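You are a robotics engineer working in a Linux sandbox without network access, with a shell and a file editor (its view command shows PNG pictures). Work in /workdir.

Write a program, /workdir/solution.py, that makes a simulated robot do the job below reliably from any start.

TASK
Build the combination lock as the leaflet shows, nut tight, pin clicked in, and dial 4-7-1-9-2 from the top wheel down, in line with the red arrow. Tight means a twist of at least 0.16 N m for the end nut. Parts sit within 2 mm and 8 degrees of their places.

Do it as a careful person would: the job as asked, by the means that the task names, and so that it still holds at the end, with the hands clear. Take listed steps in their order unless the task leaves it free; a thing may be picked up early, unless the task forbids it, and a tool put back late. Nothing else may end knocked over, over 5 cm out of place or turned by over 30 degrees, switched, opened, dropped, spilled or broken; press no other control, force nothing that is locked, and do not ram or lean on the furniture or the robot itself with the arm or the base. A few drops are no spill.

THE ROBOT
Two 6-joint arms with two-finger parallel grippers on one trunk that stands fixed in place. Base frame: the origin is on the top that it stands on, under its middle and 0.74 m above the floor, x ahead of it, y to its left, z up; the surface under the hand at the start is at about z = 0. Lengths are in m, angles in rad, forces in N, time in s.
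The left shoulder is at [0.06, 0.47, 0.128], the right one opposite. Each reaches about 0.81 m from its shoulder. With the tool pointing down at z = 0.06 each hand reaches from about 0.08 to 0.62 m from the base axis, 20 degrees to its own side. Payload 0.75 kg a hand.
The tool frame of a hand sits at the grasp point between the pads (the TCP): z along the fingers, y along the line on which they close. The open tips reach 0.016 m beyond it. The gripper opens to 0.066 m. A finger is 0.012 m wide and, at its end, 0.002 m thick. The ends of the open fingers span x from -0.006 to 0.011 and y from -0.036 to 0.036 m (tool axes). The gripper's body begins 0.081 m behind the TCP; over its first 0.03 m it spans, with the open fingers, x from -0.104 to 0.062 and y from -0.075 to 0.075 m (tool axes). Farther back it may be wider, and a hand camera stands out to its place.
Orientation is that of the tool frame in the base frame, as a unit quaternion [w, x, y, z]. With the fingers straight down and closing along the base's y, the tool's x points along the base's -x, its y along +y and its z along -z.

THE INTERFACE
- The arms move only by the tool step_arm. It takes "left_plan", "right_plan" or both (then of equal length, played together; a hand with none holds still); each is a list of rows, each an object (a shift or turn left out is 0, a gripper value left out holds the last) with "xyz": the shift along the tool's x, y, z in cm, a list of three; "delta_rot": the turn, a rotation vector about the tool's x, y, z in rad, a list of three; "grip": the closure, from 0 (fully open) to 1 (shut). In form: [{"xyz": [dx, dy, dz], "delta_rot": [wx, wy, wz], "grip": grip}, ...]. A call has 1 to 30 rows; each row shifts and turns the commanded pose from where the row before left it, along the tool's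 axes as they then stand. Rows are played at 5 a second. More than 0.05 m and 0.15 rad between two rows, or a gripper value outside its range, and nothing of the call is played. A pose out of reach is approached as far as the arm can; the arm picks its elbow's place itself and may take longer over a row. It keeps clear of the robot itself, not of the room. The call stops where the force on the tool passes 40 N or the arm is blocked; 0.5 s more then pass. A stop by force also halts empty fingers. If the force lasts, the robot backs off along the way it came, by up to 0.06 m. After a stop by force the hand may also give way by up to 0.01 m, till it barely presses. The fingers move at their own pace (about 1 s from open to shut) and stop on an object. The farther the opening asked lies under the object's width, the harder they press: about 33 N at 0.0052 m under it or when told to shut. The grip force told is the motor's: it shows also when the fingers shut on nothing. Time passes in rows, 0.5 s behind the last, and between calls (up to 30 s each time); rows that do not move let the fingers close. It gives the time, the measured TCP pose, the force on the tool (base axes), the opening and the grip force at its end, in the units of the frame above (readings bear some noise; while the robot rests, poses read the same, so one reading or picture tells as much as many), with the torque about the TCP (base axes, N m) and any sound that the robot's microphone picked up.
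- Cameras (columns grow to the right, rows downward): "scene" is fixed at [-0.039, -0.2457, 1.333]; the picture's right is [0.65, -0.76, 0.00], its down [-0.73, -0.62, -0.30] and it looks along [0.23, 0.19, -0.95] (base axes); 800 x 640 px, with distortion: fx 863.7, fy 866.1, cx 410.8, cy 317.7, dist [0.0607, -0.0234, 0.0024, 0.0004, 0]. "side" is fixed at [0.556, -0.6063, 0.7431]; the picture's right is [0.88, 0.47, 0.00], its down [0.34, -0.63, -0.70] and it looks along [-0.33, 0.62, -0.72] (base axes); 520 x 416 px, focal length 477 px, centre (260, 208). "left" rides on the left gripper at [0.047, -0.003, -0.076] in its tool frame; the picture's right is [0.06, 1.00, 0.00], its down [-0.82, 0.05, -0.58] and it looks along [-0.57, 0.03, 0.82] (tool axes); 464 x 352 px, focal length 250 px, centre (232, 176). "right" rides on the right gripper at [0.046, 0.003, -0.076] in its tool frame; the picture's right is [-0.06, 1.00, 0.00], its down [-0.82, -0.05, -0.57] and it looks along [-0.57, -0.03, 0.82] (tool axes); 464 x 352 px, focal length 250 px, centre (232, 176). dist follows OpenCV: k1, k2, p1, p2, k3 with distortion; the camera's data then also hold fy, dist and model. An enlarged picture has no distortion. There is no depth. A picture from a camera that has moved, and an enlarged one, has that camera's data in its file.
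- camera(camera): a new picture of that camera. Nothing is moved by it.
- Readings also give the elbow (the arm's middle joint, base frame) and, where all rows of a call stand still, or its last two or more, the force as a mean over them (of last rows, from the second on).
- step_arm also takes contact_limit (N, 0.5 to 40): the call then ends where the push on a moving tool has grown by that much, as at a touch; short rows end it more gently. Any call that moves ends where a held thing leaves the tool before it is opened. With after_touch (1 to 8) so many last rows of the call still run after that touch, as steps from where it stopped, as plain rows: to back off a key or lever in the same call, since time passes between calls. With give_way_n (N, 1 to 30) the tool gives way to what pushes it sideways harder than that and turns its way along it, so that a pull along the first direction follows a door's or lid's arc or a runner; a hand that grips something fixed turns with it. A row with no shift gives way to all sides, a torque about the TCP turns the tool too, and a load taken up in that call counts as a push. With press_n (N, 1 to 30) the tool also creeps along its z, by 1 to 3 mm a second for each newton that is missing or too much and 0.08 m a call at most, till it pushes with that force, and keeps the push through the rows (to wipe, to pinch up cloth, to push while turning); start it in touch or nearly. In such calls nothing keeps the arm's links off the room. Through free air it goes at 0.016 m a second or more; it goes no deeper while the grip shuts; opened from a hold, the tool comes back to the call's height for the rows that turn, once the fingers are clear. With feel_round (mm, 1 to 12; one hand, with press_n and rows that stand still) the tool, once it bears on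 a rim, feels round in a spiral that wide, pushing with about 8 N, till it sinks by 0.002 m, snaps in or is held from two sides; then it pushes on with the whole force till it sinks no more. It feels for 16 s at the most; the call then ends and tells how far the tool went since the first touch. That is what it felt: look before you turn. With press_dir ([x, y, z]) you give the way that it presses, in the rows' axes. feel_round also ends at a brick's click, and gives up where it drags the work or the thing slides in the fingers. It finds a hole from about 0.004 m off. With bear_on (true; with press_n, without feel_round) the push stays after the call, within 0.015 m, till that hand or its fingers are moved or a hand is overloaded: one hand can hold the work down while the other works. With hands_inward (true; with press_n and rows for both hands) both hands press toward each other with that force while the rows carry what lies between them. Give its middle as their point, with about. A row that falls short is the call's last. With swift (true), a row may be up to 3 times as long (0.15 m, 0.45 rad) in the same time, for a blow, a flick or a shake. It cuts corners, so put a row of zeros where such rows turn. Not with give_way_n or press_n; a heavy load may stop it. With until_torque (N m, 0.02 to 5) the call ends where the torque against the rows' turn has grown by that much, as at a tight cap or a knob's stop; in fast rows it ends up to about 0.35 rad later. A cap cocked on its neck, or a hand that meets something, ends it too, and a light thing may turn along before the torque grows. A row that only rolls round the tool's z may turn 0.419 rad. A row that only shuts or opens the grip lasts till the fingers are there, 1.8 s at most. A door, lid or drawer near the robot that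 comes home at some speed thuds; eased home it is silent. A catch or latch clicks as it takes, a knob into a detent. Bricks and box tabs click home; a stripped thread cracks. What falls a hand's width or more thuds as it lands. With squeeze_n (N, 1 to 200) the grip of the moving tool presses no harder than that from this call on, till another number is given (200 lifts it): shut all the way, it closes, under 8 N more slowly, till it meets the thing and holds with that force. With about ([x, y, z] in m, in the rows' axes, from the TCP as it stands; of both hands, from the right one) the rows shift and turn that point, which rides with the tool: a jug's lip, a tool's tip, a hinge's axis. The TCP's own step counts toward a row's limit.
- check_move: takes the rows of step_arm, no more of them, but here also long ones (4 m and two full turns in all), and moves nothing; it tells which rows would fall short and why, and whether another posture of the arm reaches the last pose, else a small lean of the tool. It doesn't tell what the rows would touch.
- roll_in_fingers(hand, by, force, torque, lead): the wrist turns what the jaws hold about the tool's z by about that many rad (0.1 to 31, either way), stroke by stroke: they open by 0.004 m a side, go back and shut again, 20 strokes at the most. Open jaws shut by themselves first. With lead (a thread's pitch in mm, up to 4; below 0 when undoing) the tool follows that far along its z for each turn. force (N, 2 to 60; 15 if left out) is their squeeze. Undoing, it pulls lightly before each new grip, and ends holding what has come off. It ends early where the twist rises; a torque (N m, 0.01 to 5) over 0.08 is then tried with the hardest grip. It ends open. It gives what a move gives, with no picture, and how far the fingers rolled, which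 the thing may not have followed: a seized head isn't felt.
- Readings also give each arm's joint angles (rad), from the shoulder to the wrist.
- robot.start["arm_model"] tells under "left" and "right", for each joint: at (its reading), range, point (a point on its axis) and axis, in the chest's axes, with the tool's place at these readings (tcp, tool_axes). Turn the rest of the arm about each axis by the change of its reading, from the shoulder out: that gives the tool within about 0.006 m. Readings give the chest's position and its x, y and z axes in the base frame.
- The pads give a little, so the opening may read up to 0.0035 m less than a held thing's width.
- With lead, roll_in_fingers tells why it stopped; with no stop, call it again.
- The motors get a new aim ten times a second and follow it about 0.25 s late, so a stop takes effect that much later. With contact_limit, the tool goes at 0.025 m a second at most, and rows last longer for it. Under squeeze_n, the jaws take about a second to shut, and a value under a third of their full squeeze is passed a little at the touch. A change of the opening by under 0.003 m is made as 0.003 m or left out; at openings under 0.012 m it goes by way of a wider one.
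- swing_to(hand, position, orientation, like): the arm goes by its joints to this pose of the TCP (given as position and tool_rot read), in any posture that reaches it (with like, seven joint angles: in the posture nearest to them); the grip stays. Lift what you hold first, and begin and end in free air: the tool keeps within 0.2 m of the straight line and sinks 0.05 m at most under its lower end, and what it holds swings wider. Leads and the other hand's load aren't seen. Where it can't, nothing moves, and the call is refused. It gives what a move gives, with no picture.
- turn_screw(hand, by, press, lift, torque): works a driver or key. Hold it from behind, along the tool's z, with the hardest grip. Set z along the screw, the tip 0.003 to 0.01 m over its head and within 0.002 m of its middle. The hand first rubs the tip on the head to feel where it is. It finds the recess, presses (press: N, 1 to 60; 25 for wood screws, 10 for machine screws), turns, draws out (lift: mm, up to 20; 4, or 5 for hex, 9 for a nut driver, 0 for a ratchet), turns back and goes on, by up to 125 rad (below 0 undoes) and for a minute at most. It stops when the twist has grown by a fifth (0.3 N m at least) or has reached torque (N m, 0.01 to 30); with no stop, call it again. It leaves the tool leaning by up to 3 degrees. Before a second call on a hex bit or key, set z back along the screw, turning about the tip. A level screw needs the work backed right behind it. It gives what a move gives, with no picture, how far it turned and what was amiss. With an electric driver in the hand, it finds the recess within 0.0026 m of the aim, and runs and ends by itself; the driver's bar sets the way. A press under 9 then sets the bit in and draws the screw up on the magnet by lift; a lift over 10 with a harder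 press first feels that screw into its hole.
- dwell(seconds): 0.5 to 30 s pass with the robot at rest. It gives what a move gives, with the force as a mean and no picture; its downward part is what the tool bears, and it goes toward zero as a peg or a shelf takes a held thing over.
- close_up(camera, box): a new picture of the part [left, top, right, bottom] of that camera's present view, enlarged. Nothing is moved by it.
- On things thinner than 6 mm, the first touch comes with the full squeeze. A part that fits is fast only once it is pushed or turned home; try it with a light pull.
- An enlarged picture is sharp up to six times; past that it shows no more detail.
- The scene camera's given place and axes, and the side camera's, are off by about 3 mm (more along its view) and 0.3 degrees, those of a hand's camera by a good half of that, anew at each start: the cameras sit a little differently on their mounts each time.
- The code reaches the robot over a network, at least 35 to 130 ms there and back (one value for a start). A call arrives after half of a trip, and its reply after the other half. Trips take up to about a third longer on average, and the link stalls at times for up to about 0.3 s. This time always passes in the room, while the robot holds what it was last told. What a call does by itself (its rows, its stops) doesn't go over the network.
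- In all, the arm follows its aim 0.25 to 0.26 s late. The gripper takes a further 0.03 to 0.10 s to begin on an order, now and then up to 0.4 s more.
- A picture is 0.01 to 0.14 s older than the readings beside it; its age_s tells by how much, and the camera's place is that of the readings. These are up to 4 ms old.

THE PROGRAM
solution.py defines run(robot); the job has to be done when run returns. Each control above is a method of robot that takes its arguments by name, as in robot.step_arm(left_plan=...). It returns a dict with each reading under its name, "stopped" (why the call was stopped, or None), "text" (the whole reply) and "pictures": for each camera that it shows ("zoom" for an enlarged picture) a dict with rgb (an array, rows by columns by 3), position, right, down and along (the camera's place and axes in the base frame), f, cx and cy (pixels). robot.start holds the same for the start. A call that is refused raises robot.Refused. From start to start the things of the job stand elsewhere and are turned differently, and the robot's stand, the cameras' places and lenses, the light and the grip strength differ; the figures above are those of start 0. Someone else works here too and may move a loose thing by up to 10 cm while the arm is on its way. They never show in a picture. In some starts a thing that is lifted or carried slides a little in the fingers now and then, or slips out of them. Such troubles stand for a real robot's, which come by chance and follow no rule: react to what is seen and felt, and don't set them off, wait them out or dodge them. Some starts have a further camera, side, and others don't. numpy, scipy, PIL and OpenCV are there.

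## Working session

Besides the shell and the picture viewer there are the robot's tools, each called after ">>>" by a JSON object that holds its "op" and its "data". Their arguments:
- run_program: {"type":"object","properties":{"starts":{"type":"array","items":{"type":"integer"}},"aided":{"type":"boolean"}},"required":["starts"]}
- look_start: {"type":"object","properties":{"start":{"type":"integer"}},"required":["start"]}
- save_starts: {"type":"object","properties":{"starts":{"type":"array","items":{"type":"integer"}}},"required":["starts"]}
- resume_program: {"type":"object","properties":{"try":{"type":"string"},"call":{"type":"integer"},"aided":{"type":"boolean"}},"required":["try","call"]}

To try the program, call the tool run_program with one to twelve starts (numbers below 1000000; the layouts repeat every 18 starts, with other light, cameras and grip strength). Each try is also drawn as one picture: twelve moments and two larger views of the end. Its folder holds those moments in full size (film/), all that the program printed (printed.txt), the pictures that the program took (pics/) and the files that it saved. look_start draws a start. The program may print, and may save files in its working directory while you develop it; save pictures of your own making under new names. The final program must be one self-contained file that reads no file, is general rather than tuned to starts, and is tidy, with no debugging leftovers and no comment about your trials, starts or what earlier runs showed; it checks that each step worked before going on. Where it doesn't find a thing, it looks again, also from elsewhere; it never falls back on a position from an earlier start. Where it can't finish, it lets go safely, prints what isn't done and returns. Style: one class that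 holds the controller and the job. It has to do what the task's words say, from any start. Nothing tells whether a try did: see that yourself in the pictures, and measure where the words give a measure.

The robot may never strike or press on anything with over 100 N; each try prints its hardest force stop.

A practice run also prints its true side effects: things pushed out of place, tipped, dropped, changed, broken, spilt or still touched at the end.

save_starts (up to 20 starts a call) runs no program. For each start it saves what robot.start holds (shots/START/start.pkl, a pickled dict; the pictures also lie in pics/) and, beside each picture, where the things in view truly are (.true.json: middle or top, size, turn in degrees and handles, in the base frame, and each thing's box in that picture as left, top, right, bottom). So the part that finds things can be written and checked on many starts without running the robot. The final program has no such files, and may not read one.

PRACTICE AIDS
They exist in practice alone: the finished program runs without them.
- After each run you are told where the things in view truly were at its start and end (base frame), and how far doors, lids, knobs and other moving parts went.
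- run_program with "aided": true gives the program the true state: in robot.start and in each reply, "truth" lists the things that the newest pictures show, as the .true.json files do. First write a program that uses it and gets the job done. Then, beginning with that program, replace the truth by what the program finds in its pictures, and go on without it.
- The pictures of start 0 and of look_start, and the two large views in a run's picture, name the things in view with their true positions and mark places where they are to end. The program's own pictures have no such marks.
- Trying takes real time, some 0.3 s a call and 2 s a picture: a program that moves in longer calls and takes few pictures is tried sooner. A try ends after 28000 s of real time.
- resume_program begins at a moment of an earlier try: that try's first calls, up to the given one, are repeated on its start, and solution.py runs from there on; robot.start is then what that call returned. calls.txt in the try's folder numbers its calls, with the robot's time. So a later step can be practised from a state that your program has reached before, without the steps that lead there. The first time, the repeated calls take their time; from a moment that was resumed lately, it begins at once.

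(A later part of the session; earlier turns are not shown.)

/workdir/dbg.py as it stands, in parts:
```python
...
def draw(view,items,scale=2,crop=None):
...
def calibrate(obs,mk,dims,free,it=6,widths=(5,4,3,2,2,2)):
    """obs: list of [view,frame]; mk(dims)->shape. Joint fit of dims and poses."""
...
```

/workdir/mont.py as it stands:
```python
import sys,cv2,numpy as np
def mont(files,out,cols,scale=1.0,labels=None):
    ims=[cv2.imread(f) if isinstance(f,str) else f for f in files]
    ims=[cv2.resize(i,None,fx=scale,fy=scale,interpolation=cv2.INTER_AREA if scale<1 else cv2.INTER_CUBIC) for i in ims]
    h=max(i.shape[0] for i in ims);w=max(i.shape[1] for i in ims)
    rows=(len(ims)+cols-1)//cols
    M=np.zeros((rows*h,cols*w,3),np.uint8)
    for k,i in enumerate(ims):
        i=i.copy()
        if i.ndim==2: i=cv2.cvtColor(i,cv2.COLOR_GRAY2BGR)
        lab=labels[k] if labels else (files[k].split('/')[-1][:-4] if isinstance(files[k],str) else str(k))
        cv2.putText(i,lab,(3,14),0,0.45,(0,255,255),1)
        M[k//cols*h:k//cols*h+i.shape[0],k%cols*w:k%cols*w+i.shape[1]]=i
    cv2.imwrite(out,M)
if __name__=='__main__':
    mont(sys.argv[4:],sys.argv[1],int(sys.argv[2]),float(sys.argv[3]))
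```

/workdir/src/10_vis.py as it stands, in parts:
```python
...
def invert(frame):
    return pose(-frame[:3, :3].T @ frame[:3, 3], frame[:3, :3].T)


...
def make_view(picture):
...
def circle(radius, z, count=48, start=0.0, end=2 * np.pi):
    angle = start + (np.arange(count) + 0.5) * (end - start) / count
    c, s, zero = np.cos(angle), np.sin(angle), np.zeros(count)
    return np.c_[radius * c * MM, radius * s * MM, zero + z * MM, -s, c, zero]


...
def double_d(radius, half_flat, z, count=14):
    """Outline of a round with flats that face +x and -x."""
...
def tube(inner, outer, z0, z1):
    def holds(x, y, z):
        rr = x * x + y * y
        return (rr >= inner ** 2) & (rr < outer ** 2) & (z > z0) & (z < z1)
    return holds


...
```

View /workdir/start0/pics/000_scene.png

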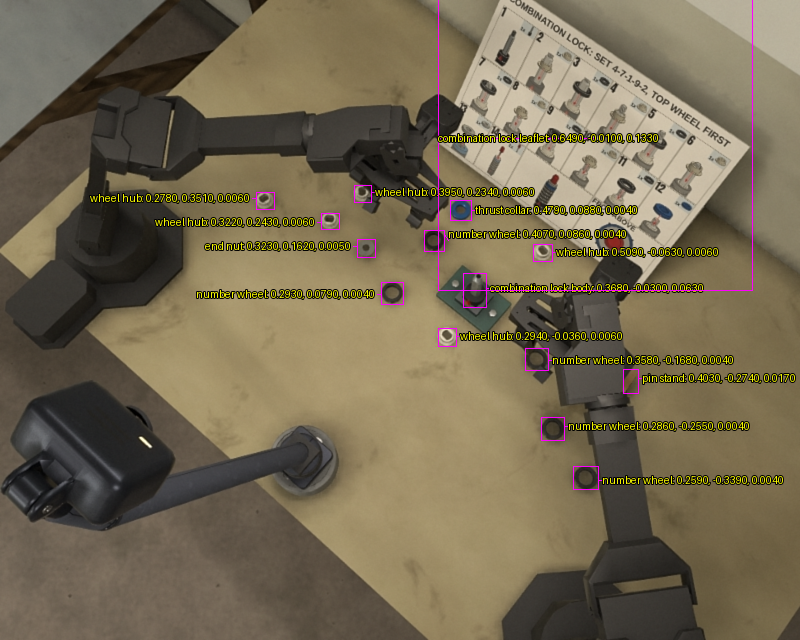

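```bash
cd /workdir && ls runs runs/013_start4 | head -60; ls shots/3 shots/3/pics; sed -n 1,140p runs/013_start4/log.txt | cut -c1-220
```

```text
runs:
002_start0
003_start0
004_start0
005_start0
006_start0
007_start6
008_start3
008_start8
009_start3
009_start8
010_start10
010_start3
011_start3
011_start8
012_start3
012_start8
013_start16
013_start4

runs/013_start4:
calls.txt
d001_c005_fingers.jpg
d001_fingers.pkl
d002_c008_lock.jpg
d002_lock.pkl
d003_c011_lock.jpg
d003_lock.pkl
d004_c014_lock.jpg
d004_lock.pkl
d005_c017_lock.jpg
d005_lock.pkl
d006_c020_lock.jpg
d006_lock.pkl
d007_c023_part.jpg
d007_part.pkl
d008_c029_held.jpg
d008_held.pkl
d009_c033_held.jpg
d009_held.pkl
d010_c033_lock.jpg
d010_lock.pkl
d011_c041_held.jpg
d011_held.pkl
d012_c041_lock.jpg
d012_lock.pkl
d013_c051_held.jpg
d013_held.pkl
d014_c051_lock.jpg
d014_lock.pkl
d015_c066_held.jpg
d015_held.pkl
d016_c066_lock.jpg
d016_lock.pkl
d017_c075_held.jpg
d017_held.pkl
d018_c075_lock.jpg
d018_lock.pkl
d019_c089_held.jpg
d019_held.pkl
shots/3:
pics
start.pkl

shots/3/pics:
000_left.json
000_left.png
000_left.true.json
000_right.json
000_right.png
000_right.true.json
000_scene.json
000_scene.png
000_scene.true.json
000_side.json
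000_side.png
000_side.true.json
   7.4 c005  sight_fingers -> None sup 0.83/80 d001 [ 1.3   1.9   1.23 -0.77  0.39  0.28]
   7.4 c005  learn_lock
  12.6 c007   travel -> True z 179.4 miss [1.7 2.9 6.2 1.3 0.4 0. ] sag [ -8  -3 -11  17   0 -13] F [-2.7 -6.3 -2.2] gap 65.9
  12.6 c008   sight_lock -> [267.8 -80.3 -0.0] sup 0.84/254 0.84/254 d002 res [-0.    0.   -0.01 -0.02  0.02 -0.01] local [-0.    0.01 -0.01  0.01 -0.01  0.  ]
  15.8 c010   travel -> True z 158.7 miss [-1.5 -0.6  2.   0.2 -0.2 -0.1] sag [ -7 -10  -6  16  -2  -9] F [-3.2 -8.  -2.6] gap 65.9
  15.8 c011   sight_lock -> [267.8 -79.9 0.0] sup 0.87/265 0.87/265 d003 res [-0.03  0.07 -0.03  0.    0.02  0.05] local [ 0.04 -0.06  0.01  0.   -0.02 -0.03]
  20.4 c013   travel -> True z 161.4 miss [-1.6 -1.3 -0.8 -0.3  0.2  0. ] sag [ -6 -10  -3  17   2 -10] F [4.  9.2 0.4] gap 65.9
  20.4 c014   sight_lock -> [267.9 -79.7 -0.1] sup 0.80/243 0.81/243 d004 res [ 0.03 -0.03  0.09 -0.02 -0.02  0.11] local [-0.02  0.01 -0.05  0.02  0.01 -0.04]
  23.4 c016   travel -> True z 145.3 miss [-1.8  2.8 -2.2  0.2  0.1  0.3] sag [ 0 -3 -3 18 -5 -6] F [ 5.7  6.5 -0.1] gap 65.9
  23.4 c017   sight_lock -> [267.7 -79.9 -0.0] sup 0.75/193 0.76/192 d005 res [ 0.08 -0.01  0.07  0.27 -0.03  0.18] local [-0.08  0.   -0.   -0.16 -0.02 -0.02]
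  26.6 c019   travel -> True z 145.8 miss [ 1.5 -0.6  4.7  0.3 -0.2  0.1] sag [ -1  -8  -6  18  -2 -10] F [-3.7 -9.1 -1.3] gap 65.9
  26.6 c020   sight_lock -> [267.7 -79.9 -0.0] sup 0.85/256 0.85/256 d006 res [ 0.02 -0.05  0.04 -0.08 -0.07 -0.02] local [-0.01  0.04 -0.01  0.07  0.06  0.01]
  26.6 c020  [-13.98   4.3   -0.14  22.53  26.97  16.34  -1.26   2.3    5.44   0.26  -0.06   0.03   1.43   2.03   1.01   3.15   0.19   0.32]
  26.6 c020  plan_grasp -> None 
  26.6 c020  plan_grasp -> None 
  26.6 c020  plan_grasp -> cost 0.03 
  26.6 c020  plan_grasp -> cost 0.12 
  26.6 c020  plan_grasp -> cost 0.03 
  26.6 c020  pick right hub True
  26.6 c020   plan_grasp -> cost 0.03 
  32.4 c022   travel -> True z 51.9 miss [-0.3 -0.5  0.8 -0.1  0.1 -0.4] sag [ -2 -11  -5  18   0  -6] F [-0.4  0.9  2.2] gap 35.9
  32.4 c023   sight_part -> True sup 0.95/136 0.95/136 d007 res [ 0.91 -0.61 -0.22  0.6   0.09  0.12] [162.1 -9.3 0.0] yaw -121.1
  33.6 c024   steer -> True z 34.2 miss [-0.9  0.2 -0.5 -0.1  0.1  0.2] sag [ -1 -10  -5  18  -1  -6] F [1.  1.3 1.7] gap 28.1
  33.6 c024   settle right [161.7 -7.3 17.7] 0.0010
  33.6 c024   settle -> True 
  33.6 c024   lower right [161.7 -7.3 17.7] 0.0090
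  34.6 c025    steer -> True z 25.1 miss [ 0.6 -0.6  0.1 -0.1 -0.3  0.4] sag [ -1 -11  -5  17  -1  -6] F [-0.3  0.3  3.1] gap 28.1
  35.6 c026    steer -> True z 18.3 miss [-1.   0.2 -0.6 -0.7  0.4  0.2] sag [ -1 -11  -2  20  -4  -6] F [1.  4.5 5. ] gap 28.1
  35.6 c026   lower -> 0.0006 
  36.6 c027   grip -> None gap 21.1 z 18.3
  38.2 c028   steer -> True z 63.5 miss [ 0.7  0.8  4.7  0.4 -0.3  0.1] sag [ -1 -15  -4  19  -3  -6] F [-0.4  1.1 -4.8] gap 21.1
  38.2 c029   sight_held -> True sup 0.78/92 d008 held [ 1.26 -0.01 18.29] gap 21.1 axis [ 1.6 -0.1] yaw 39.6
  38.2 c029  pick -> True 
  42.5 c031  travel -> True z 152.3 miss [ 2.2 -2.1 -3.  -0.6 -0.1 -0.4] sag [ -6 -12  -1  16  -2  -4] F [-1.3 -0.6  2.3] gap 21.1
  42.5 c033  sight_held -> True sup 0.85/90 d009 held [ 2.63  0.1  16.76] gap 21.1 axis [-1.5  0. ] yaw 41.7
  42.5 c033  sight_lock -> [268.8 -80.5 0.1] sup 0.89/158 0.88/158 d010 res [-0.19  0.14 -0.09 -0.11 -0.07 -0.01] local [ 0.19 -0.15  0.07  0.08  0.05  0.01]
  42.5 c033  lower right [270.6 -79.3 134.4] 0.0080
  43.8 c034   steer -> True z 143.8 miss [-0.1 -1.   0.8 -0.1 -0.3  0.5] sag [ -6 -14   1  15  -4  -8] F [5.5 8.9 1.4] gap 21.1
  44.8 c035   steer -> True z 135.0 miss [ 0.3  0.4  0.8 -0.3  0.   0.4] sag [ -6 -14  -3  15   0  -8] F [3.  5.5 1.8] gap 21.1
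  44.8 c035  lower -> 0.0006 
  44.8 c035  settle right [270.6 -79.3 134.4] 0.0005
  44.8 c035  settle -> True 
  44.8 c035  lower right [270.6 -79.3 127.4] 0.0030
  45.6 c036   steer -> True z 134.9 miss [ 0.5  1.  -2.9 -0.  -0.   0.4] sag [ -6 -14  -3  15  -3  -8] F [-2.3 -2.2 -2. ] gap 21.1
  46.4 c037   steer -> True z 135.0 miss [ 0.1 -0.7 -3.1 -0.5  0.   0.4] sag [ -6 -14  -3  14  -2  -8] F [ 1.7  3.6 -0.4] gap 21.1
  46.4 c037  lower -> 0.0076 
  51.4 c038  PROBE rim 115 off (0, 0) before [-0.3 -0.4  0.6] after [-0.1  0.7  0.6] left 7.6 F [ 1.7  3.6 -0.4] | wiggle -> [-0.6 -0.6 -1.9] F [-1.2 -4.3 -0.2] t 5.0
  52.2 c039  steer -> True z 138.5 miss [ 1.2  1.3  3.8  0.7 -0.7  0. ] sag [ -6 -14 -10  15   3  -8] F [-0.6 -0.7 -3.4] gap 21.1
  52.2 c041  sight_held -> True sup 0.84/90 d011 held [ 2.94  0.08 16.65] gap 21.1 axis [-3.2  0.1] yaw 39.9
  52.2 c041  sight_lock -> [268.8 -80.7 0.1] sup 0.91/151 0.91/151 d012 res [-0.07  0.33 -0.08 -0.13 -0.02 -0.02] local [ 0.08 -0.34  0.06  0.07  0.01  0.01]
  52.2 c041  lower right [271.4 -79.6 134.3] 0.0080
  53.3 c042   steer -> True z 136.7 miss [-1.6  0.3 -2.3  0.1  0.1  0.3] sag [ -5 -13  -6  14  -2  -7] F [5.4 8.3 1. ] gap 21.1
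  54.1 c043   steer -> True z 135.5 miss [-0.3 -0.8 -1.2 -0.4 -0.2  0.4] sag [ -5 -13  -4  14  -2  -7] F [2.5 5.2 0.6] gap 21.1
  54.9 c044   steer -> True z 134.6 miss [ 0.2 -0.4 -0.3 -0.3 -0.3  0.3] sag [ -5 -13  -4  14   1  -7] F [ 0.1  2.8 -1.1] gap 21.1
  54.9 c044  lower -> 0.0003 
  54.9 c044  settle right [271.4 -79.6 134.3] 0.0005
  54.9 c044  settle -> True 
  54.9 c044  lower right [271.4 -79.6 127.3] 0.0030
  55.7 c045   steer -> True z 133.3 miss [ 0.  -1.5 -1.6 -0.7 -0.1  0.3] sag [ -5 -13  -1  12   0  -7] F [3.2 6.5 5.2] gap 21.1
  56.5 c046   steer -> True z 133.5 miss [-1.  -0.6 -3.2 -0.5  0.1  0.3] sag [ -5 -13  -1  14   3  -7] F [4.7 8.1 1.9] gap 21.1
  57.3 c047   steer -> True z 133.3 miss [-0.3  0.6 -2.9 -0.1  0.   0.3] sag [ -5 -13  -1  15   2  -7] F [1.7 4.2 0.5] gap 21.1
  57.3 c047  lower -> 0.0060 
  62.3 c048  PROBE rim 115 off (1, 0) before [0.8 0.4 0.3] after [ 1.3 -0.6 -1. ] left 6.0 F [1.7 4.2 0.5] | wiggle -> [-0.   1.1 -1.5] F [-1.8 -2.9 -0.1] t 5.0
  63.1 c049  steer -> True z 140.1 miss [ 1.   0.8  2.2  0.7 -0.5 -0.2] sag [ -5 -13  -7  13   2  -5] F [-1.1 -2.4 -2.5] gap 21.1
  63.1 c051  sight_held -> True sup 0.81/89 d013 held [ 2.88  0.17 16.61] gap 21.1 axis [-2.8  0.2] yaw 40.6
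  63.1 c051  sight_lock -> [268.6 -80.4 -0.0] sup 0.89/158 0.89/158 d014 res [ 0.04 -0.02  0.02 -0.24  0.12  0.02] local [-0.07 -0.01 -0.03  0.11 -0.05 -0.02]
  63.1 c051  lower right [269.2 -79.5 134.2] 0.0080
  64.4 c052   steer -> True z 135.2 miss [-0.7 -0.3 -1.   0.2 -0.1  0.8] sag [ -5 -13  -5  15   0  -5] F [2.1 5.4 1.3] gap 21.1
  65.2 c053   steer -> True z 133.8 miss [-0.8 -0.6  0.4  0.  -0.   0.5] sag [ -5 -13  -6  15   3  -9] F [2.5 6.6 1. ] gap 21.1
  65.2 c053  lower -> -0.0004 
  65.2 c053  settle right [269.2 -79.5 134.2] 0.0005
  66.0 c054   steer -> True z 133.6 miss [ 0.3 -0.7  0.3 -0.  -0.3  0.5] sag [ -5 -13  -6  15   4  -9] F [ 1.2  3.6 -0.5] gap 21.1
  66.8 c055   steer -> True z 133.7 miss [-0.2  1.1 -0.1  0.5 -0.2  0.4] sag [ -5 -13  -6  15   3  -9] F [-0.8 -0.9 -0.6] gap 21.1
  67.6 c056   steer -> True z 133.6 miss [-0.6 -0.2  0.1  0.1 -0.1  0.4] sag [ -5 -13  -6  16   3  -9] F [ 1.1  2.  -0.8] gap 21.1
  68.4 c057   steer -> True z 133.6 miss [-0.8 -0.7 -0.1  0.  -0.   0.4] sag [ -5 -13  -6  17   5  -9] F [2.5 5.8 0.9] gap 21.1
  69.2 c058   steer -> True z 133.4 miss [ 1.2  1.   0.2  0.4 -0.6  0.4] sag [ -5 -13  -6  15   2  -9] F [-1.1 -1.6 -2.4] gap 21.1
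  70.0 c059   steer -> True z 133.6 miss [ 0.3 -0.4 -0.1 -0.  -0.3  0.5] sag [ -5 -13  -6  14   3  -9] F [2.7 6.1 0.4] gap 21.1
  70.0 c059  settle -> False 
  70.0 c059  lower right [269.2 -79.5 127.2] 0.0030
  70.8 c060   steer -> True z 130.2 miss [ 0.2 -0.1  0.4 -0.1 -0.3  0.5] sag [ -5 -13  -7  13   4  -9] F [4.4 7.1 1.2] gap 21.1
  71.6 c061   steer -> True z 128.4 miss [-0.1 -0.6 -1.2 -0.3 -0.2  0.4] sag [ -5 -13  -4  14   2  -9] F [2.9 5.5 1.5] gap 21.1
  72.4 c062   steer -> True z 128.4 miss [ 0.4  0.4 -1.2 -0.1 -0.2  0.4] sag [ -5 -13  -4  13   1  -9] F [-0.8  0.2 -2. ] gap 21.1
  73.2 c063   steer -> True z 128.3 miss [-0.6  0.9 -1.1 -0.   0.1  0.4] sag [ -5 -13  -4  15   1  -9] F [1.7 2.  0.2] gap 21.1
  73.2 c063  lower -> 0.0011 
  73.2 c063  PROBE rim 115 off (-1, 0) before [-1.3  0.4 -0.6] after [-0.4 -0.9 -5.9] left 1.1 F [1.7 2.  0.2]
  74.0 c064  steer -> True z 141.8 miss [-0.1 -0.   0.4  0.4 -0.2 -0. ] sag [ -5 -13  -5  14   2  -8] F [-2.7 -4.2 -2.7] gap 21.1
  74.0 c066  sight_held -> True sup 0.81/88 d015 held [ 2.75  0.19 16.76] gap 21.1 axis [-2.5  0.3] yaw 41.4
  74.0 c066  sight_lock -> [268.6 -80.4 0.1] sup 0.91/167 0.91/168 d016 res [ 0.03  0.02 -0.19 -0.17  0.03  0.  ] local [-0.04 -0.03  0.14  0.08 -0.01 -0.  ]
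  74.0 c066  lower right [272.0 -79.5 134.5] 0.0080
  75.3 c067   steer -> True z 133.7 miss [-0.7  0.1  1.2 -0.4  0.3  0.2] sag [ -4 -13  -6  15   2  -8] F [3.4 6.3 1.5] gap 21.1
  75.3 c067  lower -> -0.0008 
  75.3 c067  settle right [272.0 -79.5 134.5] 0.0005
  76.3 c068   steer -> True z 133.6 miss [-0.4  0.7  0.1 -0.1  0.2  0.2] sag [ -4 -13  -6  16   1  -8] F [-1.8 -0.8 -2. ] gap 21.1
  77.1 c069   steer -> True z 133.4 miss [-0.1  0.   0.2 -0.3  0.1  0.2] sag [ -4 -13  -6  16   2  -8] F [ 0.7  1.4 -0.9] gap 21.1
  77.1 c069  settle -> True 
  77.1 c069  lower right [272.0 -79.5 127.5] 0.0030
  77.9 c070   steer -> True z 133.5 miss [-0.1  0.  -3.1 -0.3  0.1  0.2] sag [ -4 -13  -6  16   2  -8] F [ 0.3  2.2 -0.6] gap 21.1
  78.7 c071   steer -> True z 133.5 miss [-0.1  0.  -3.  -0.3  0.1  0.2] sag [ -4 -13  -6  16   2  -8] F [ 1.5  1.6 -1.3] gap 21.1
  78.7 c071  lower -> 0.0060 
  83.7 c072  PROBE rim 115 off (1.7, 0) before [ 1.8 -0.  -1.1] after [ 1.8 -0.  -1. ] left 6.0 F [ 1.5  1.6 -1.3] | wiggle -> [ 1.6  1.6 -1. ] F [ 0.1 -1.5  1.2] t 5.0
  84.5 c073  steer -> True z 141.5 miss [ 0.7  0.7  1.  -0.2 -0.5 -0.1] sag [ -4 -13  -8  16   1  -7] F [ 1.3  1.  -3.4] gap 21.1
  84.5 c075  sight_held -> True sup 0.87/88 d017 held [ 2.79  0.21 16.72] gap 21.1 axis [-2.6  0.2] yaw 41.0
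  84.5 c075  sight_lock -> [268.7 -80.3 0.0] sup 0.89/157 0.89/157 d018 res [-0.09 -0.07  0.   -0.13 -0.07 -0.01] local [0.1  0.05 0.02 0.06 0.04 0.  ]
  84.5 c075  lower right [268.8 -79.4 134.4] 0.0080
  85.8 c076   steer -> True z 135.9 miss [-1.  -0.  -1.5 -0.3  0.4  0.3] sag [ -4 -13  -5  16  -2  -8] F [3.3 5.3 2.1] gap 21.1
  86.6 c077   steer -> True z 135.8 miss [ 0.6 -0.1 -1.5 -0.3  0.   0.2] sag [ -4 -13  -5  15  -2  -8] F [-1.1 -2.1 -1.7] gap 21.1
  87.4 c078   steer -> True z 136.1 miss [-0.1 -1.3 -1.7 -0.7  0.2  0.4] sag [ -4 -13  -5  14   2  -8] F [ 2.7  5.2 -0.1] gap 21.1
  87.4 c078  lower -> 0.0017 
  87.4 c078  settle right [268.8 -79.4 134.4] 0.0005
  88.2 c079   steer -> True z 136.0 miss [ 0.  -1.   0.1 -0.6  0.2  0.4] sag [ -4 -13  -5  13   4  -8] F [ 0.7  0.6 -1.1] gap 21.1
  89.0 c080   steer -> True z 136.1 miss [ 0.   1.5 -0.1  0.1  0.2  0.3] sag [ -4 -13  -5  14   0  -8] F [-1.6 -3.2 -2.2] gap 21.1
  89.8 c081   steer -> True z 135.7 miss [ 0.3  0.8  0.3 -0.1  0.1  0.2] sag [ -4 -13  -5  15  -1  -8] F [-0.3  0.8 -0.4] gap 21.1
  90.6 c082   steer -> True z 135.7 miss [ 0.6 -0.3  0.  -0.4 -0.   0.2] sag [ -4 -13  -5  14  -2  -8] F [-1.1  0.6  0.1] gap 21.1
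  91.4 c083   steer -> True z 135.8 miss [-0.4  0.3 -0.1 -0.3  0.3  0.3] sag [ -4 -13  -5  15  -2  -8] F [ 1.   1.9 -0.4] gap 21.1
  91.4 c083  settle -> True 
  91.4 c083  lower right [268.8 -79.4 127.4] 0.0030
  92.2 c084   steer -> True z 135.8 miss [-0.6 -0.7 -3.  -0.5  0.2  0.2] sag [ -4 -13  -5  14   0  -8] F [ 0.4  1.3 -1.4] gap 21.1
  93.0 c085   steer -> True z 135.8 miss [-0.5 -0.8 -3.  -0.5  0.2  0.4] sag [ -4 -13  -5  15   2  -8] F [-1.2 -1.9 -1.2] gap 21.1
  93.0 c085  lower -> 0.0084 
  98.0 c086  PROBE rim 115 off (-1.7, 0) before [-1.3 -0.3  1.4] after [-1.2  0.8  1.4] left 8.4 F [-1.2 -1.9 -1.2] | wiggle -> [-1.9  1.8 -0.3] F [-0.3 -1.6 -0.1] t 5.0
  98.8 c087  steer -> True z 142.1 miss [0.3 0.4 0.3 0.6 0.1 0.1] sag [ -4 -13  -5  15  -1  -8] F [-2.  -3.9 -2.9] gap 21.1
  98.8 c089  sight_held -> True sup 0.84/88 d019 held [ 2.81  0.21 16.65] gap 21.1 axis [-2.5  0.5] yaw 42.0
  98.8 c089  sight_lock -> [268.5 -80.4 -0.0] sup 0.90/163 0.90/163 d020 res [ 0.17 -0.02  0.05 -0.02 -0.07  0.  ] local [-0.16  0.02 -0.03  0.01  0.04 -0.  ]
  98.8 c089  lower right [272.9 -79.3 134.2] 0.0080
 100.1 c090   steer -> True z 135.4 miss [ 0.  -0.6 -0.9 -0.4  0.4 -0.2] sag [ -5 -13  -4  15  -2  -7] F [2.5 4.6 1.9] gap 21.1
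 100.9 c091   steer -> True z 134.9 miss [-0.4 -0.5 -0.7 -0.4  0.2 -0.2] sag [ -5 -13  -4  14   0  -7] F [ 0.5  1.7 -1. ] gap 21.1
 100.9 c091  lower -> 0.0007 
 100.9 c091  settle right [272.9 -79.3 134.2] 0.0005
 101.7 c092   steer -> True z 134.9 miss [-0.3 -0.3 -0.  -0.4  0.2 -0.2] sag [ -5 -13  -4  14   2  -7] F [1.1 5.4 0.9] gap 21.1
 101.7 c092  settle -> True 
 101.7 c092  lower right [272.9 -79.3 127.2] 0.0030
 102.5 c093   steer -> True z 134.9 miss [-0.3 -0.3 -3.  -0.4  0.2 -0.2] sag [ -5 -13  -4  15   3  -7] F [2.6 4.  1.4] gap 21.1
 103.3 c094   steer -> True z 134.9 miss [-0.3 -0.3 -3.  -0.4  0.2 -0.2] sag [ -5 -13  -4  15   4  -7] F [3.2 4.  1.3] gap 21.1
 103.3 c094  lower -> 0.0077 
 108.3 c095  PROBE rim 115 off (2.5, 0) before [2.8 0.3 0.7] after [2.8 0.3 0.7] left 7.7 F [3.2 4.  1.3] | wiggle -> [ 2.2  0.5 -0.9] F [-1.4 -4.1  0.1] t 5.0
 109.1 c096  steer -> True z 139.5 miss [ 0.2  1.1  2.7  0.2 -0.4  0.4] sag [ -5 -14  -7  15   3  -7] F [-0.2  1.3 -4.6] gap 21.1
 109.1 c098  sight_held -> True sup 0.83/89 d021 held [ 2.66  0.23 16.87] gap 21.1 axis [-2.4  0.4] yaw 41.1
 109.1 c098  sight_lock -> [268.8 -80.6 0.1] sup 0.89/157 0.90/157 d022 res [-0.22  0.14 -0.12 -0.14  0.08  0.01] local [ 0.19 -0.15  0.09  0.06 -0.02 -0.01]
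 109.1 c098  lower right [268.0 -79.7 134.6] 0.0080
 110.4 c099   steer -> True z 134.6 miss [-1.2 -0.   0.  -0.   0.1  0. ] sag [ -3 -14  -6  14   3  -5] F [2.7 5.6 1.4] gap 21.1
```

```bash
cd /workdir && python3 mont.py v/m.png 3 0.62 runs/013_start4/d007_c023_part.jpg runs/013_start4/d008_c029_held.jpg runs/013_start4/d009_c033_held.jpg runs/013_start4/d010_c033_lock.jpg $(ls runs/013_start4/*held.jpg | tail -1) $(ls runs/013_start4/*lock.jpg | tail -1); cat dbg.py | head -50; python3 - <<'E'
import json,glob,collections
for s in range(18):
    names=collections.Counter()
    seen={}
    for f in glob.glob(f'shots/{s}/pics/*.true.json'):
        d=json.load(open(f))
        L=d if isinstance(d,list) else d.get('things',d)
        for t in L: seen[t['name'],tuple(t['centre'])]=t
    print(s,dict(collections.Counter(k[0] for k in seen)))
E
```

```text
from vis import *
import pickle,glob,json
from mont import mont
np.set_printoptions(precision=3,suppress=True,linewidth=200)
def draw(view,items,scale=2,crop=None):
    im=(255*(view.rgb[...,::-1]/255.)**0.65).astype(np.uint8);im=cv2.resize(im,None,fx=scale,fy=scale,interpolation=cv2.INTER_CUBIC)
    im[cv2.resize(view.free,None,fx=scale,fy=scale,interpolation=0)==0,0]=110
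    allp=[]
    for k,(shape,frame) in enumerate(items):
        _,px,_=outline(view,shape,frame);allp.append(px)
        for p in px: cv2.circle(im,tuple(np.round(np.clip(((p+.5)*scale-.5)*16,-1e6,1e6)).astype(int)),14,[(0,0,255),(0,255,0),(255,0,255),(0,255,255)][k%4],-1,cv2.LINE_AA,4)
    if crop:
        c=((allp[0].min(0)+allp[0].max(0))/2*scale);im=cv2.getRectSubPix(im,(crop,crop),tuple(np.round(c).tolist()))
    return im
def calibrate(obs,mk,dims,free,it=6,widths=(5,4,3,2,2,2)):
    """obs: list of [view,frame]; mk(dims)->shape. Joint fit of dims and poses."""
    for w in widths:
        H=np.eye(len(free))*0.05;g=np.zeros(len(free));st=[]
        for o in obs:
            v,F=o;eye=carry(invert(F),v.frame[:3,3]);C,S=mk(dims)(eye);vis=unhidden(C,S,eye)
            P=carry(F,C[vis,:3]);px=project(v,P);al=unit(project(v,carry(F,C[vis,:3]+1e-4*C[vis,3:]))-px);n=al[:,::-1]*[1,-1]
            ok=in_sight(v,px);m,s=find_edges(v,px,n,w);W=ok*np.clip((s-.1)/.3,0,1)/(1+(m/(.3*w))**2)**2
            A=pixel_jacobian(v,P,F[:3,3],n);B=[]
            for k in free:
                d=dict(dims);d[k]+=0.01;B.append(np.sum((project(v,carry(F,mk(d)(eye)[0][vis,:3]))-px)*n,1)/0.01)
            B=np.array(B).T;Ai=np.linalg.inv(A.T@(A*W[:,None])+np.diag([1e4]*3+[1e3]*3));AB=A.T@(B*W[:,None]);Am=A.T@(W*m)
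            H+=B.T@(B*W[:,None])-AB.T@Ai@AB;g+=B.T@(W*m)-AB.T@Ai@Am;st.append((Ai,AB,Am))
        x=np.linalg.solve(H,g)
        for k,dx in zip(free,x): dims[k]+=dx
        for o,(Ai,AB,Am) in zip(obs,st): o[1]=nudge(o[1],Ai@(Am-AB@x))
    sd=np.sqrt(np.diag(np.linalg.inv(H)))
    print(' '.join(f'{k}={dims[k]:.2f}({s:.2f})' for k,s in zip(free,sd)))
0 {'wheel hub': 5, 'number wheel': 5, 'thrust collar': 1, 'end nut': 1, 'locking pin': 1, 'combination lock body': 1, 'pin stand': 1, 'combination lock leaflet': 1}
1 {'wheel hub': 5, 'number wheel': 5, 'thrust collar': 1, 'end nut': 1, 'locking pin': 1, 'combination lock body': 1, 'pin stand': 1, 'combination lock leaflet': 1}
2 {'wheel hub': 5, 'number wheel': 5, 'thrust collar': 1, 'end nut': 1, 'locking pin': 1, 'combination lock leaflet': 1, 'combination lock body': 1, 'pin stand': 1}
3 {'wheel hub': 5, 'number wheel': 5, 'thrust collar': 1, 'end nut': 1, 'locking pin': 1, 'combination lock body': 1, 'pin stand': 1, 'combination lock leaflet': 1}
4 {'wheel hub': 5, 'number wheel': 5, 'thrust collar': 1, 'end nut': 1, 'locking pin': 1, 'combination lock body': 1, 'pin stand': 1, 'combination lock leaflet': 1}
5 {'wheel hub': 5, 'number wheel': 5, 'thrust collar': 1, 'end nut': 1, 'locking pin': 1, 'combination lock leaflet': 1, 'combination lock body': 1, 'pin stand': 1}
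6 {'wheel hub': 5, 'number wheel': 5, 'thrust collar': 1, 'end nut': 1, 'locking pin': 1, 'combination lock body': 1, 'pin stand': 1, 'combination lock leaflet': 1}
7 {'wheel hub': 5, 'number wheel': 5, 'thrust collar': 1, 'end nut': 1, 'locking pin': 1, 'combination lock body': 1, 'combination lock leaflet': 1, 'pin stand': 1}
8 {'wheel hub': 5, 'number wheel': 5, 'thrust collar': 1, 'end nut': 1, 'locking pin': 1, 'pin stand': 1, 'combination lock body': 1, 'combination lock leaflet': 1}
9 {'wheel hub': 5, 'number wheel': 5, 'thrust collar': 1, 'end nut': 1, 'locking pin': 1, 'combination lock body': 1, 'pin stand': 1, 'combination lock leaflet': 1}
10 {'wheel hub': 5, 'number wheel': 5, 'thrust collar': 1, 'end nut': 1, 'locking pin': 1, 'pin stand': 1, 'combination lock body': 1, 'combination lock leaflet': 1}
11 {'wheel hub': 5, 'number wheel': 5, 'thrust collar': 1, 'end nut': 1, 'locking pin': 1, 'pin stand': 1, 'combination lock body': 1, 'combination lock leaflet': 1}
12 {'wheel hub': 5, 'number wheel': 5, 'thrust collar': 1, 'end nut': 1, 'locking pin': 1, 'pin stand': 1, 'combination lock body': 1, 'combination lock leaflet': 1}
13 {'wheel hub': 5, 'number wheel': 5, 'thrust collar': 1, 'end nut': 1, 'locking pin': 1, 'combination lock body': 1, 'pin stand': 1, 'combination lock leaflet': 1}
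14 {'wheel hub': 5, 'number wheel': 5, 'thrust collar': 1, 'end nut': 1, 'locking pin': 1, 'combination lock body': 1, 'pin stand': 1, 'combination lock leaflet': 1}
15 {'wheel hub': 5, 'number wheel': 5, 'thrust collar': 1, 'end nut': 1, 'locking pin': 1, 'combination lock leaflet': 1, 'pin stand': 1, 'combination lock body': 1}
16 {'wheel hub': 5, 'number wheel': 5, 'thrust collar': 1, 'end nut': 1, 'locking pin': 1, 'combination lock body': 1, 'pin stand': 1, 'combination lock leaflet': 1}
17 {'wheel hub': 5, 'number wheel': 5, 'thrust collar': 1, 'end nut': 1, 'locking pin': 1, 'pin stand': 1, 'combination lock body': 1, 'combination lock leaflet': 1}
```

View /workdir/v/m.png

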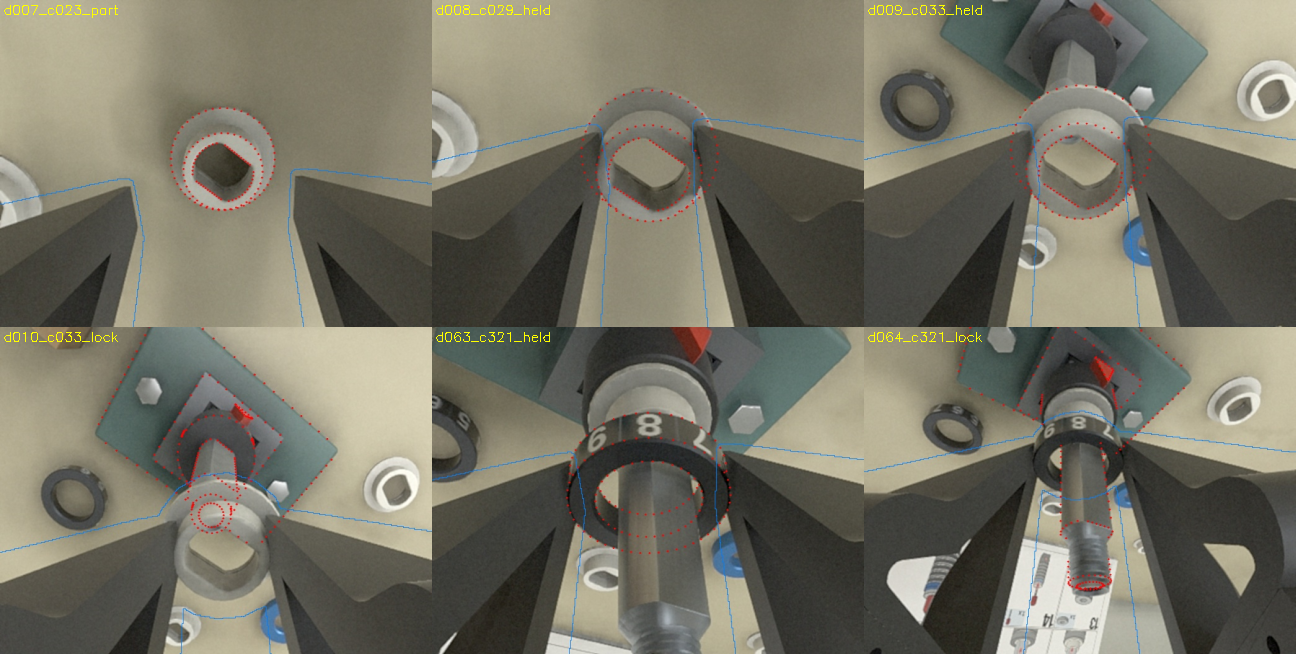

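```bash
cd /workdir && cat > vis.py <<'E'
import glob as _g
exec(''.join(open(f).read() for f in sorted(_g.glob('/workdir/src/[123]*.py'))))
import pickle
def load_view(f):
    rgb,frame,focal,centre,free,fit,tool,tag,count=pickle.load(open(f,'rb'))
    v=make_view(dict(rgb=rgb,position=frame[:3,3],right=frame[:3,0],down=frame[:3,1],along=frame[:3,2],f=focal[0],fy=focal[1],cx=centre[0]+.5,cy=centre[1]+.5))
    v.free=np.unpackbits(free)[:rgb.shape[0]*rgb.shape[1]].reshape(rgb.shape[:2]).copy();v.tool=tool;v.count=count
    return v,fit
E
cat > cal6.py <<'E'
from dbg import *
fs=sorted(glob.glob('runs/013_start4/*held.pkl'))
obs=[list(load_view(f)) for f in fs]; obs=[o for o in obs if o[0].count==0][:6]
obs+=[list(load_view('runs/013_start4/d007_part.pkl'))]*1
def mk(d):
    def sleeve(x,y,z): return (tube(0,10.6,0,10.4)(x,y,z)|tube(0,14.7,0.3,1.75)(x,y,z))&((abs(x)>6.65)|(x*x+y*y>8.6**2))
    def shape(eye): return np.vstack([circle(d['rf'],d['zf']),circle(d['rf2'],d['zf2'],32),circle(d['rs'],d['zs'],40),circle(d['rs2'],d['zs2'],24),double_d(d['rb'],d['hb'],d['zb'],12),double_d(d['rb2'],d['hb2'],d['zb2'],12)]),[sleeve]
    return shape
d=dict(rf=15,zf=2,rf2=15,zf2=0.2,rs=10.8,zs=10.7,rs2=10.8,zs2=2,rb=8.33,hb=6.35,zb=10.6,rb2=8.33,hb2=6.35,zb2=0.4)
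calibrate(obs,mk,d,['zf','zf2','zs','zs2','zb','zb2','rb','hb'])
for v,F in obs: print(np.degrees((invert(v.tool)@F)[:2,2]).round(1),np.degrees(F[:2,2]).round(1),(F[:3,3]*1e3).round(1))
mont([draw(v,[(mk(d),F)],3,560) for v,F in (obs[0],obs[1],obs[-1])],'v/m.png',3,0.8)
E
python3 cal6.py
```

```text
zf=0.99(1.65) zf2=1.00(1.65) zs=10.37(1.65) zs2=2.63(1.65) zb=10.55(1.65) zb2=0.15(1.65) rb=8.28(0.03) hb=6.29(0.02)
[3.  0.7] [ 0.  -3.2] [162.3  -9.1  45.6]
[-0.4  0.2] [1.5 1. ] [265.7 -78.8 135.6]
[-0.5 -0. ] [ 0.2 -0.1] [267.9 -82.1 121.8]
[-0.4  0.2] [-1.5 -1. ] [268.2 -81.  123.2]
[-0.3  0.2] [-1.7 -1.3] [269.1 -80.  125.7]
[-0.3  0.2] [-0.9 -1.7] [268.2 -81.2 124.6]
[0.8 0.2] [ 0.  -0.7] [162.1  -9.2   0.6]
```

View /workdir/v/m.png

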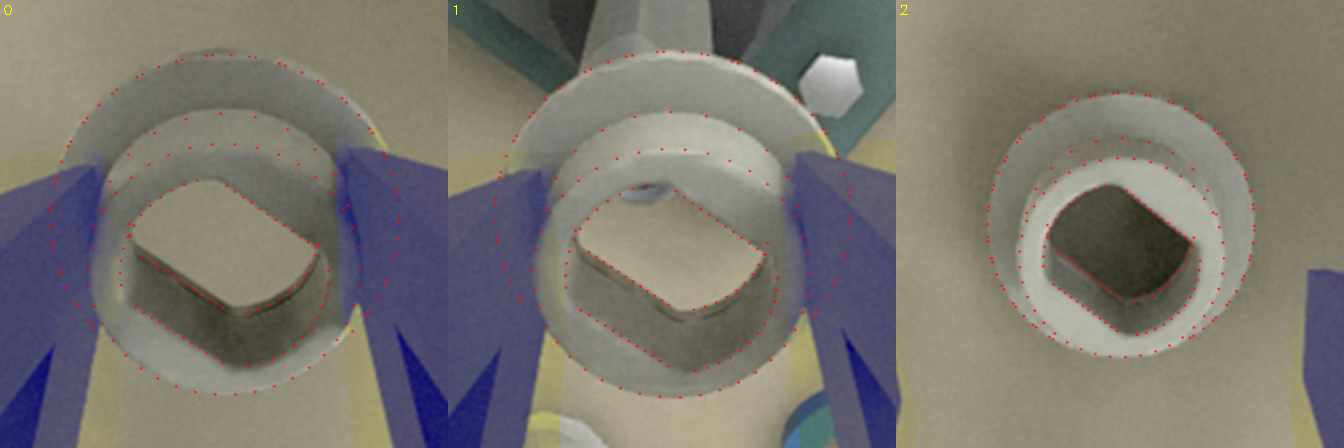

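```bash
cd /workdir && python3 - <<'E'
import json,glob,collections,pickle,numpy as np
np.set_printoptions(precision=3,suppress=True,linewidth=200)
for s in range(18):
    seen={};inscene=set()
    for f in glob.glob(f'shots/{s}/pics/*.true.json'):
        d=json.load(open(f))
        L=d if isinstance(d,list) else d.get('things',d)
        for t in L:
            seen[t['name'],tuple(t['centre'])]=t
            if 'scene' in f: inscene.add((t['name'],tuple(t['centre'])))
    g=lambda n:[t for k,t in seen.items() if k[0]==n][0]
    lock=np.array(g('combination lock body')['centre'][:2]);pin=np.array(g('locking pin')['centre'][:2]);lf=g('combination lock leaflet');nut=np.array(g('end nut')['centre'][:2])
    st=pickle.load(open(f'shots/{s}/start.pkl','rb'))
    sh=[np.array(st['arm_model'][h]['point'][1])[:2]+np.array(st['chest position'])[:2] for h in('left','right')]
    D=lambda p:np.array([np.linalg.norm(p-x) for x in sh])
    print(s,'lock',lock,D(lock),'pin',pin,D(pin),'nut',D(nut),'leaf',np.array(lf['centre'][:2])-lock,lf['yaw'],'standyaw',g('pin stand')['yaw'],'miss',len(seen)-len(inscene), 'sh',sh[0])
print(lf, g('pin stand'),g('locking pin'),g('number wheel'))
E
```

```text
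0 lock [ 0.368 -0.03 ] [0.587 0.537] pin [ 0.403 -0.274] [0.819 0.395] nut [0.405 0.684] leaf [0.281 0.02 ] -89.0 standyaw -86.0 miss 0 sh [0.06 0.47]
1 lock [0.317 0.12 ] [0.434 0.644] pin [ 0.36  -0.088] [0.633 0.486] nut [0.204 0.861] leaf [ 0.27  -0.052] -93.0 standyaw -79.0 miss 0 sh [0.06 0.47]
2 lock [0.218 0.02 ] [0.477 0.515] pin [ 0.229 -0.235] [0.725 0.29 ] nut [0.328 0.617] leaf [0.27  0.018] -89.0 standyaw -96.0 miss 0 sh [0.06 0.47]
3 lock [ 0.318 -0.13 ] [0.653 0.427] pin [ 0.381 -0.346] [0.877 0.344] nut [0.477 0.623] leaf [ 0.256 -0.015] -88.0 standyaw -77.0 miss 0 sh [0.06 0.47]
4 lock [ 0.268 -0.08 ] [0.588 0.442] pin [ 0.245 -0.182] [0.678 0.342] nut [0.395 0.588] leaf [ 0.285 -0.018] -90.0 standyaw -95.0 miss 0 sh [0.06 0.47]
5 lock [0.118 0.02 ] [0.454 0.493] pin [ 0.128 -0.239] [0.712 0.241] nut [0.425 0.559] leaf [0.272 0.031] -89.0 standyaw -123.0 miss 0 sh [0.06 0.47]
6 lock [ 0.368 -0.03 ] [0.587 0.537] pin [ 0.491 -0.257] [0.845 0.481] nut [0.4   0.607] leaf [ 0.278 -0.016] -90.0 standyaw -62.0 miss 0 sh [0.06 0.47]
7 lock [0.268 0.07 ] [0.451 0.579] pin [ 0.372 -0.052] [0.608 0.522] nut [0.258 0.913] leaf [0.257 0.015] -92.0 standyaw -99.0 miss 0 sh [0.06 0.47]
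8 lock [ 0.268 -0.13 ] [0.635 0.398] pin [ 0.307 -0.299] [0.808 0.3  ] nut [0.364 0.701] leaf [0.279 0.004] -90.0 standyaw -58.0 miss 0 sh [0.06 0.47]
9 lock [0.218 0.02 ] [0.477 0.515] pin [ 0.285 -0.238] [0.743 0.323] nut [0.404 0.539] leaf [0.269 0.02 ] -94.0 standyaw -125.0 miss 0 sh [0.06 0.47]
10 lock [0.318 0.02 ] [0.519 0.554] pin [ 0.366 -0.22 ] [0.755 0.395] nut [0.589 0.451] leaf [0.271 0.015] -88.0 standyaw -78.0 miss 0 sh [0.06 0.47]
11 lock [0.318 0.02 ] [0.519 0.554] pin [ 0.317 -0.144] [0.665 0.415] nut [0.359 0.73 ] leaf [0.272 0.   ] -90.0 standyaw -60.0 miss 0 sh [0.06 0.47]
12 lock [ 0.218 -0.13 ] [0.62  0.375] pin [ 0.309 -0.375] [0.881 0.266] nut [0.35  0.609] leaf [ 0.274 -0.002] -91.0 standyaw -88.0 miss 0 sh [0.06 0.47]
13 lock [ 0.318 -0.08 ] [0.608 0.468] pin [ 0.433 -0.148] [0.722 0.493] nut [0.522 0.567] leaf [0.275 0.079] -90.0 standyaw -65.0 miss 0 sh [0.06 0.47]
14 lock [ 0.318 -0.03 ] [0.563 0.51 ] pin [ 0.42  -0.253] [0.808 0.42 ] nut [0.418 0.622] leaf [ 0.276 -0.017] -91.0 standyaw -99.0 miss 0 sh [0.06 0.47]
15 lock [0.218 0.02 ] [0.477 0.515] pin [ 0.326 -0.096] [0.625 0.459] nut [0.209 0.775] leaf [ 0.265 -0.077] -90.0 standyaw -93.0 miss 0 sh [0.06 0.47]
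16 lock [ 0.318 -0.08 ] [0.608 0.467] pin [ 0.314 -0.31 ] [0.82 0.3 ] nut [0.392 0.707] leaf [ 0.253 -0.004] -90.0 standyaw -107.0 miss 0 sh [0.06 0.47]
17 lock [0.317 0.12 ] [0.434 0.643] pin [ 0.307 -0.077] [0.6   0.464] nut [0.445 0.763] leaf [ 0.255 -0.068] -91.0 standyaw -114.0 miss 0 sh [0.06 0.47]
{'name': 'combination lock leaflet', 'centre': [0.572, 0.052, 0.133], 'size': [0.42, 0.193, 0.265], 'yaw': -91.0, 'tilt': 0, 'foot_top_z': [0.0, 0.265], 'box': [0, 138, 222, 352]} {'name': 'pin stand', 'centre': [0.307, -0.077, 0.017], 'size': [0.06, 0.056, 0.034], 'yaw': -114.0, 'tilt': 0, 'foot_top_z': [0.0, 0.034]} {'name': 'locking pin', 'centre': [0.307, -0.077, 0.044], 'size': [0.018, 0.018, 0.075], 'yaw': -114.0, 'tilt': 0, 'foot_top_z': [0.006, 0.081]} {'name': 'number wheel', 'centre': [0.138, 0.008, 0.004], 'size': [0.034, 0.034, 0.008], 'yaw': -137.0, 'tilt': 0, 'foot_top_z': [0.0, 0.009]}
```

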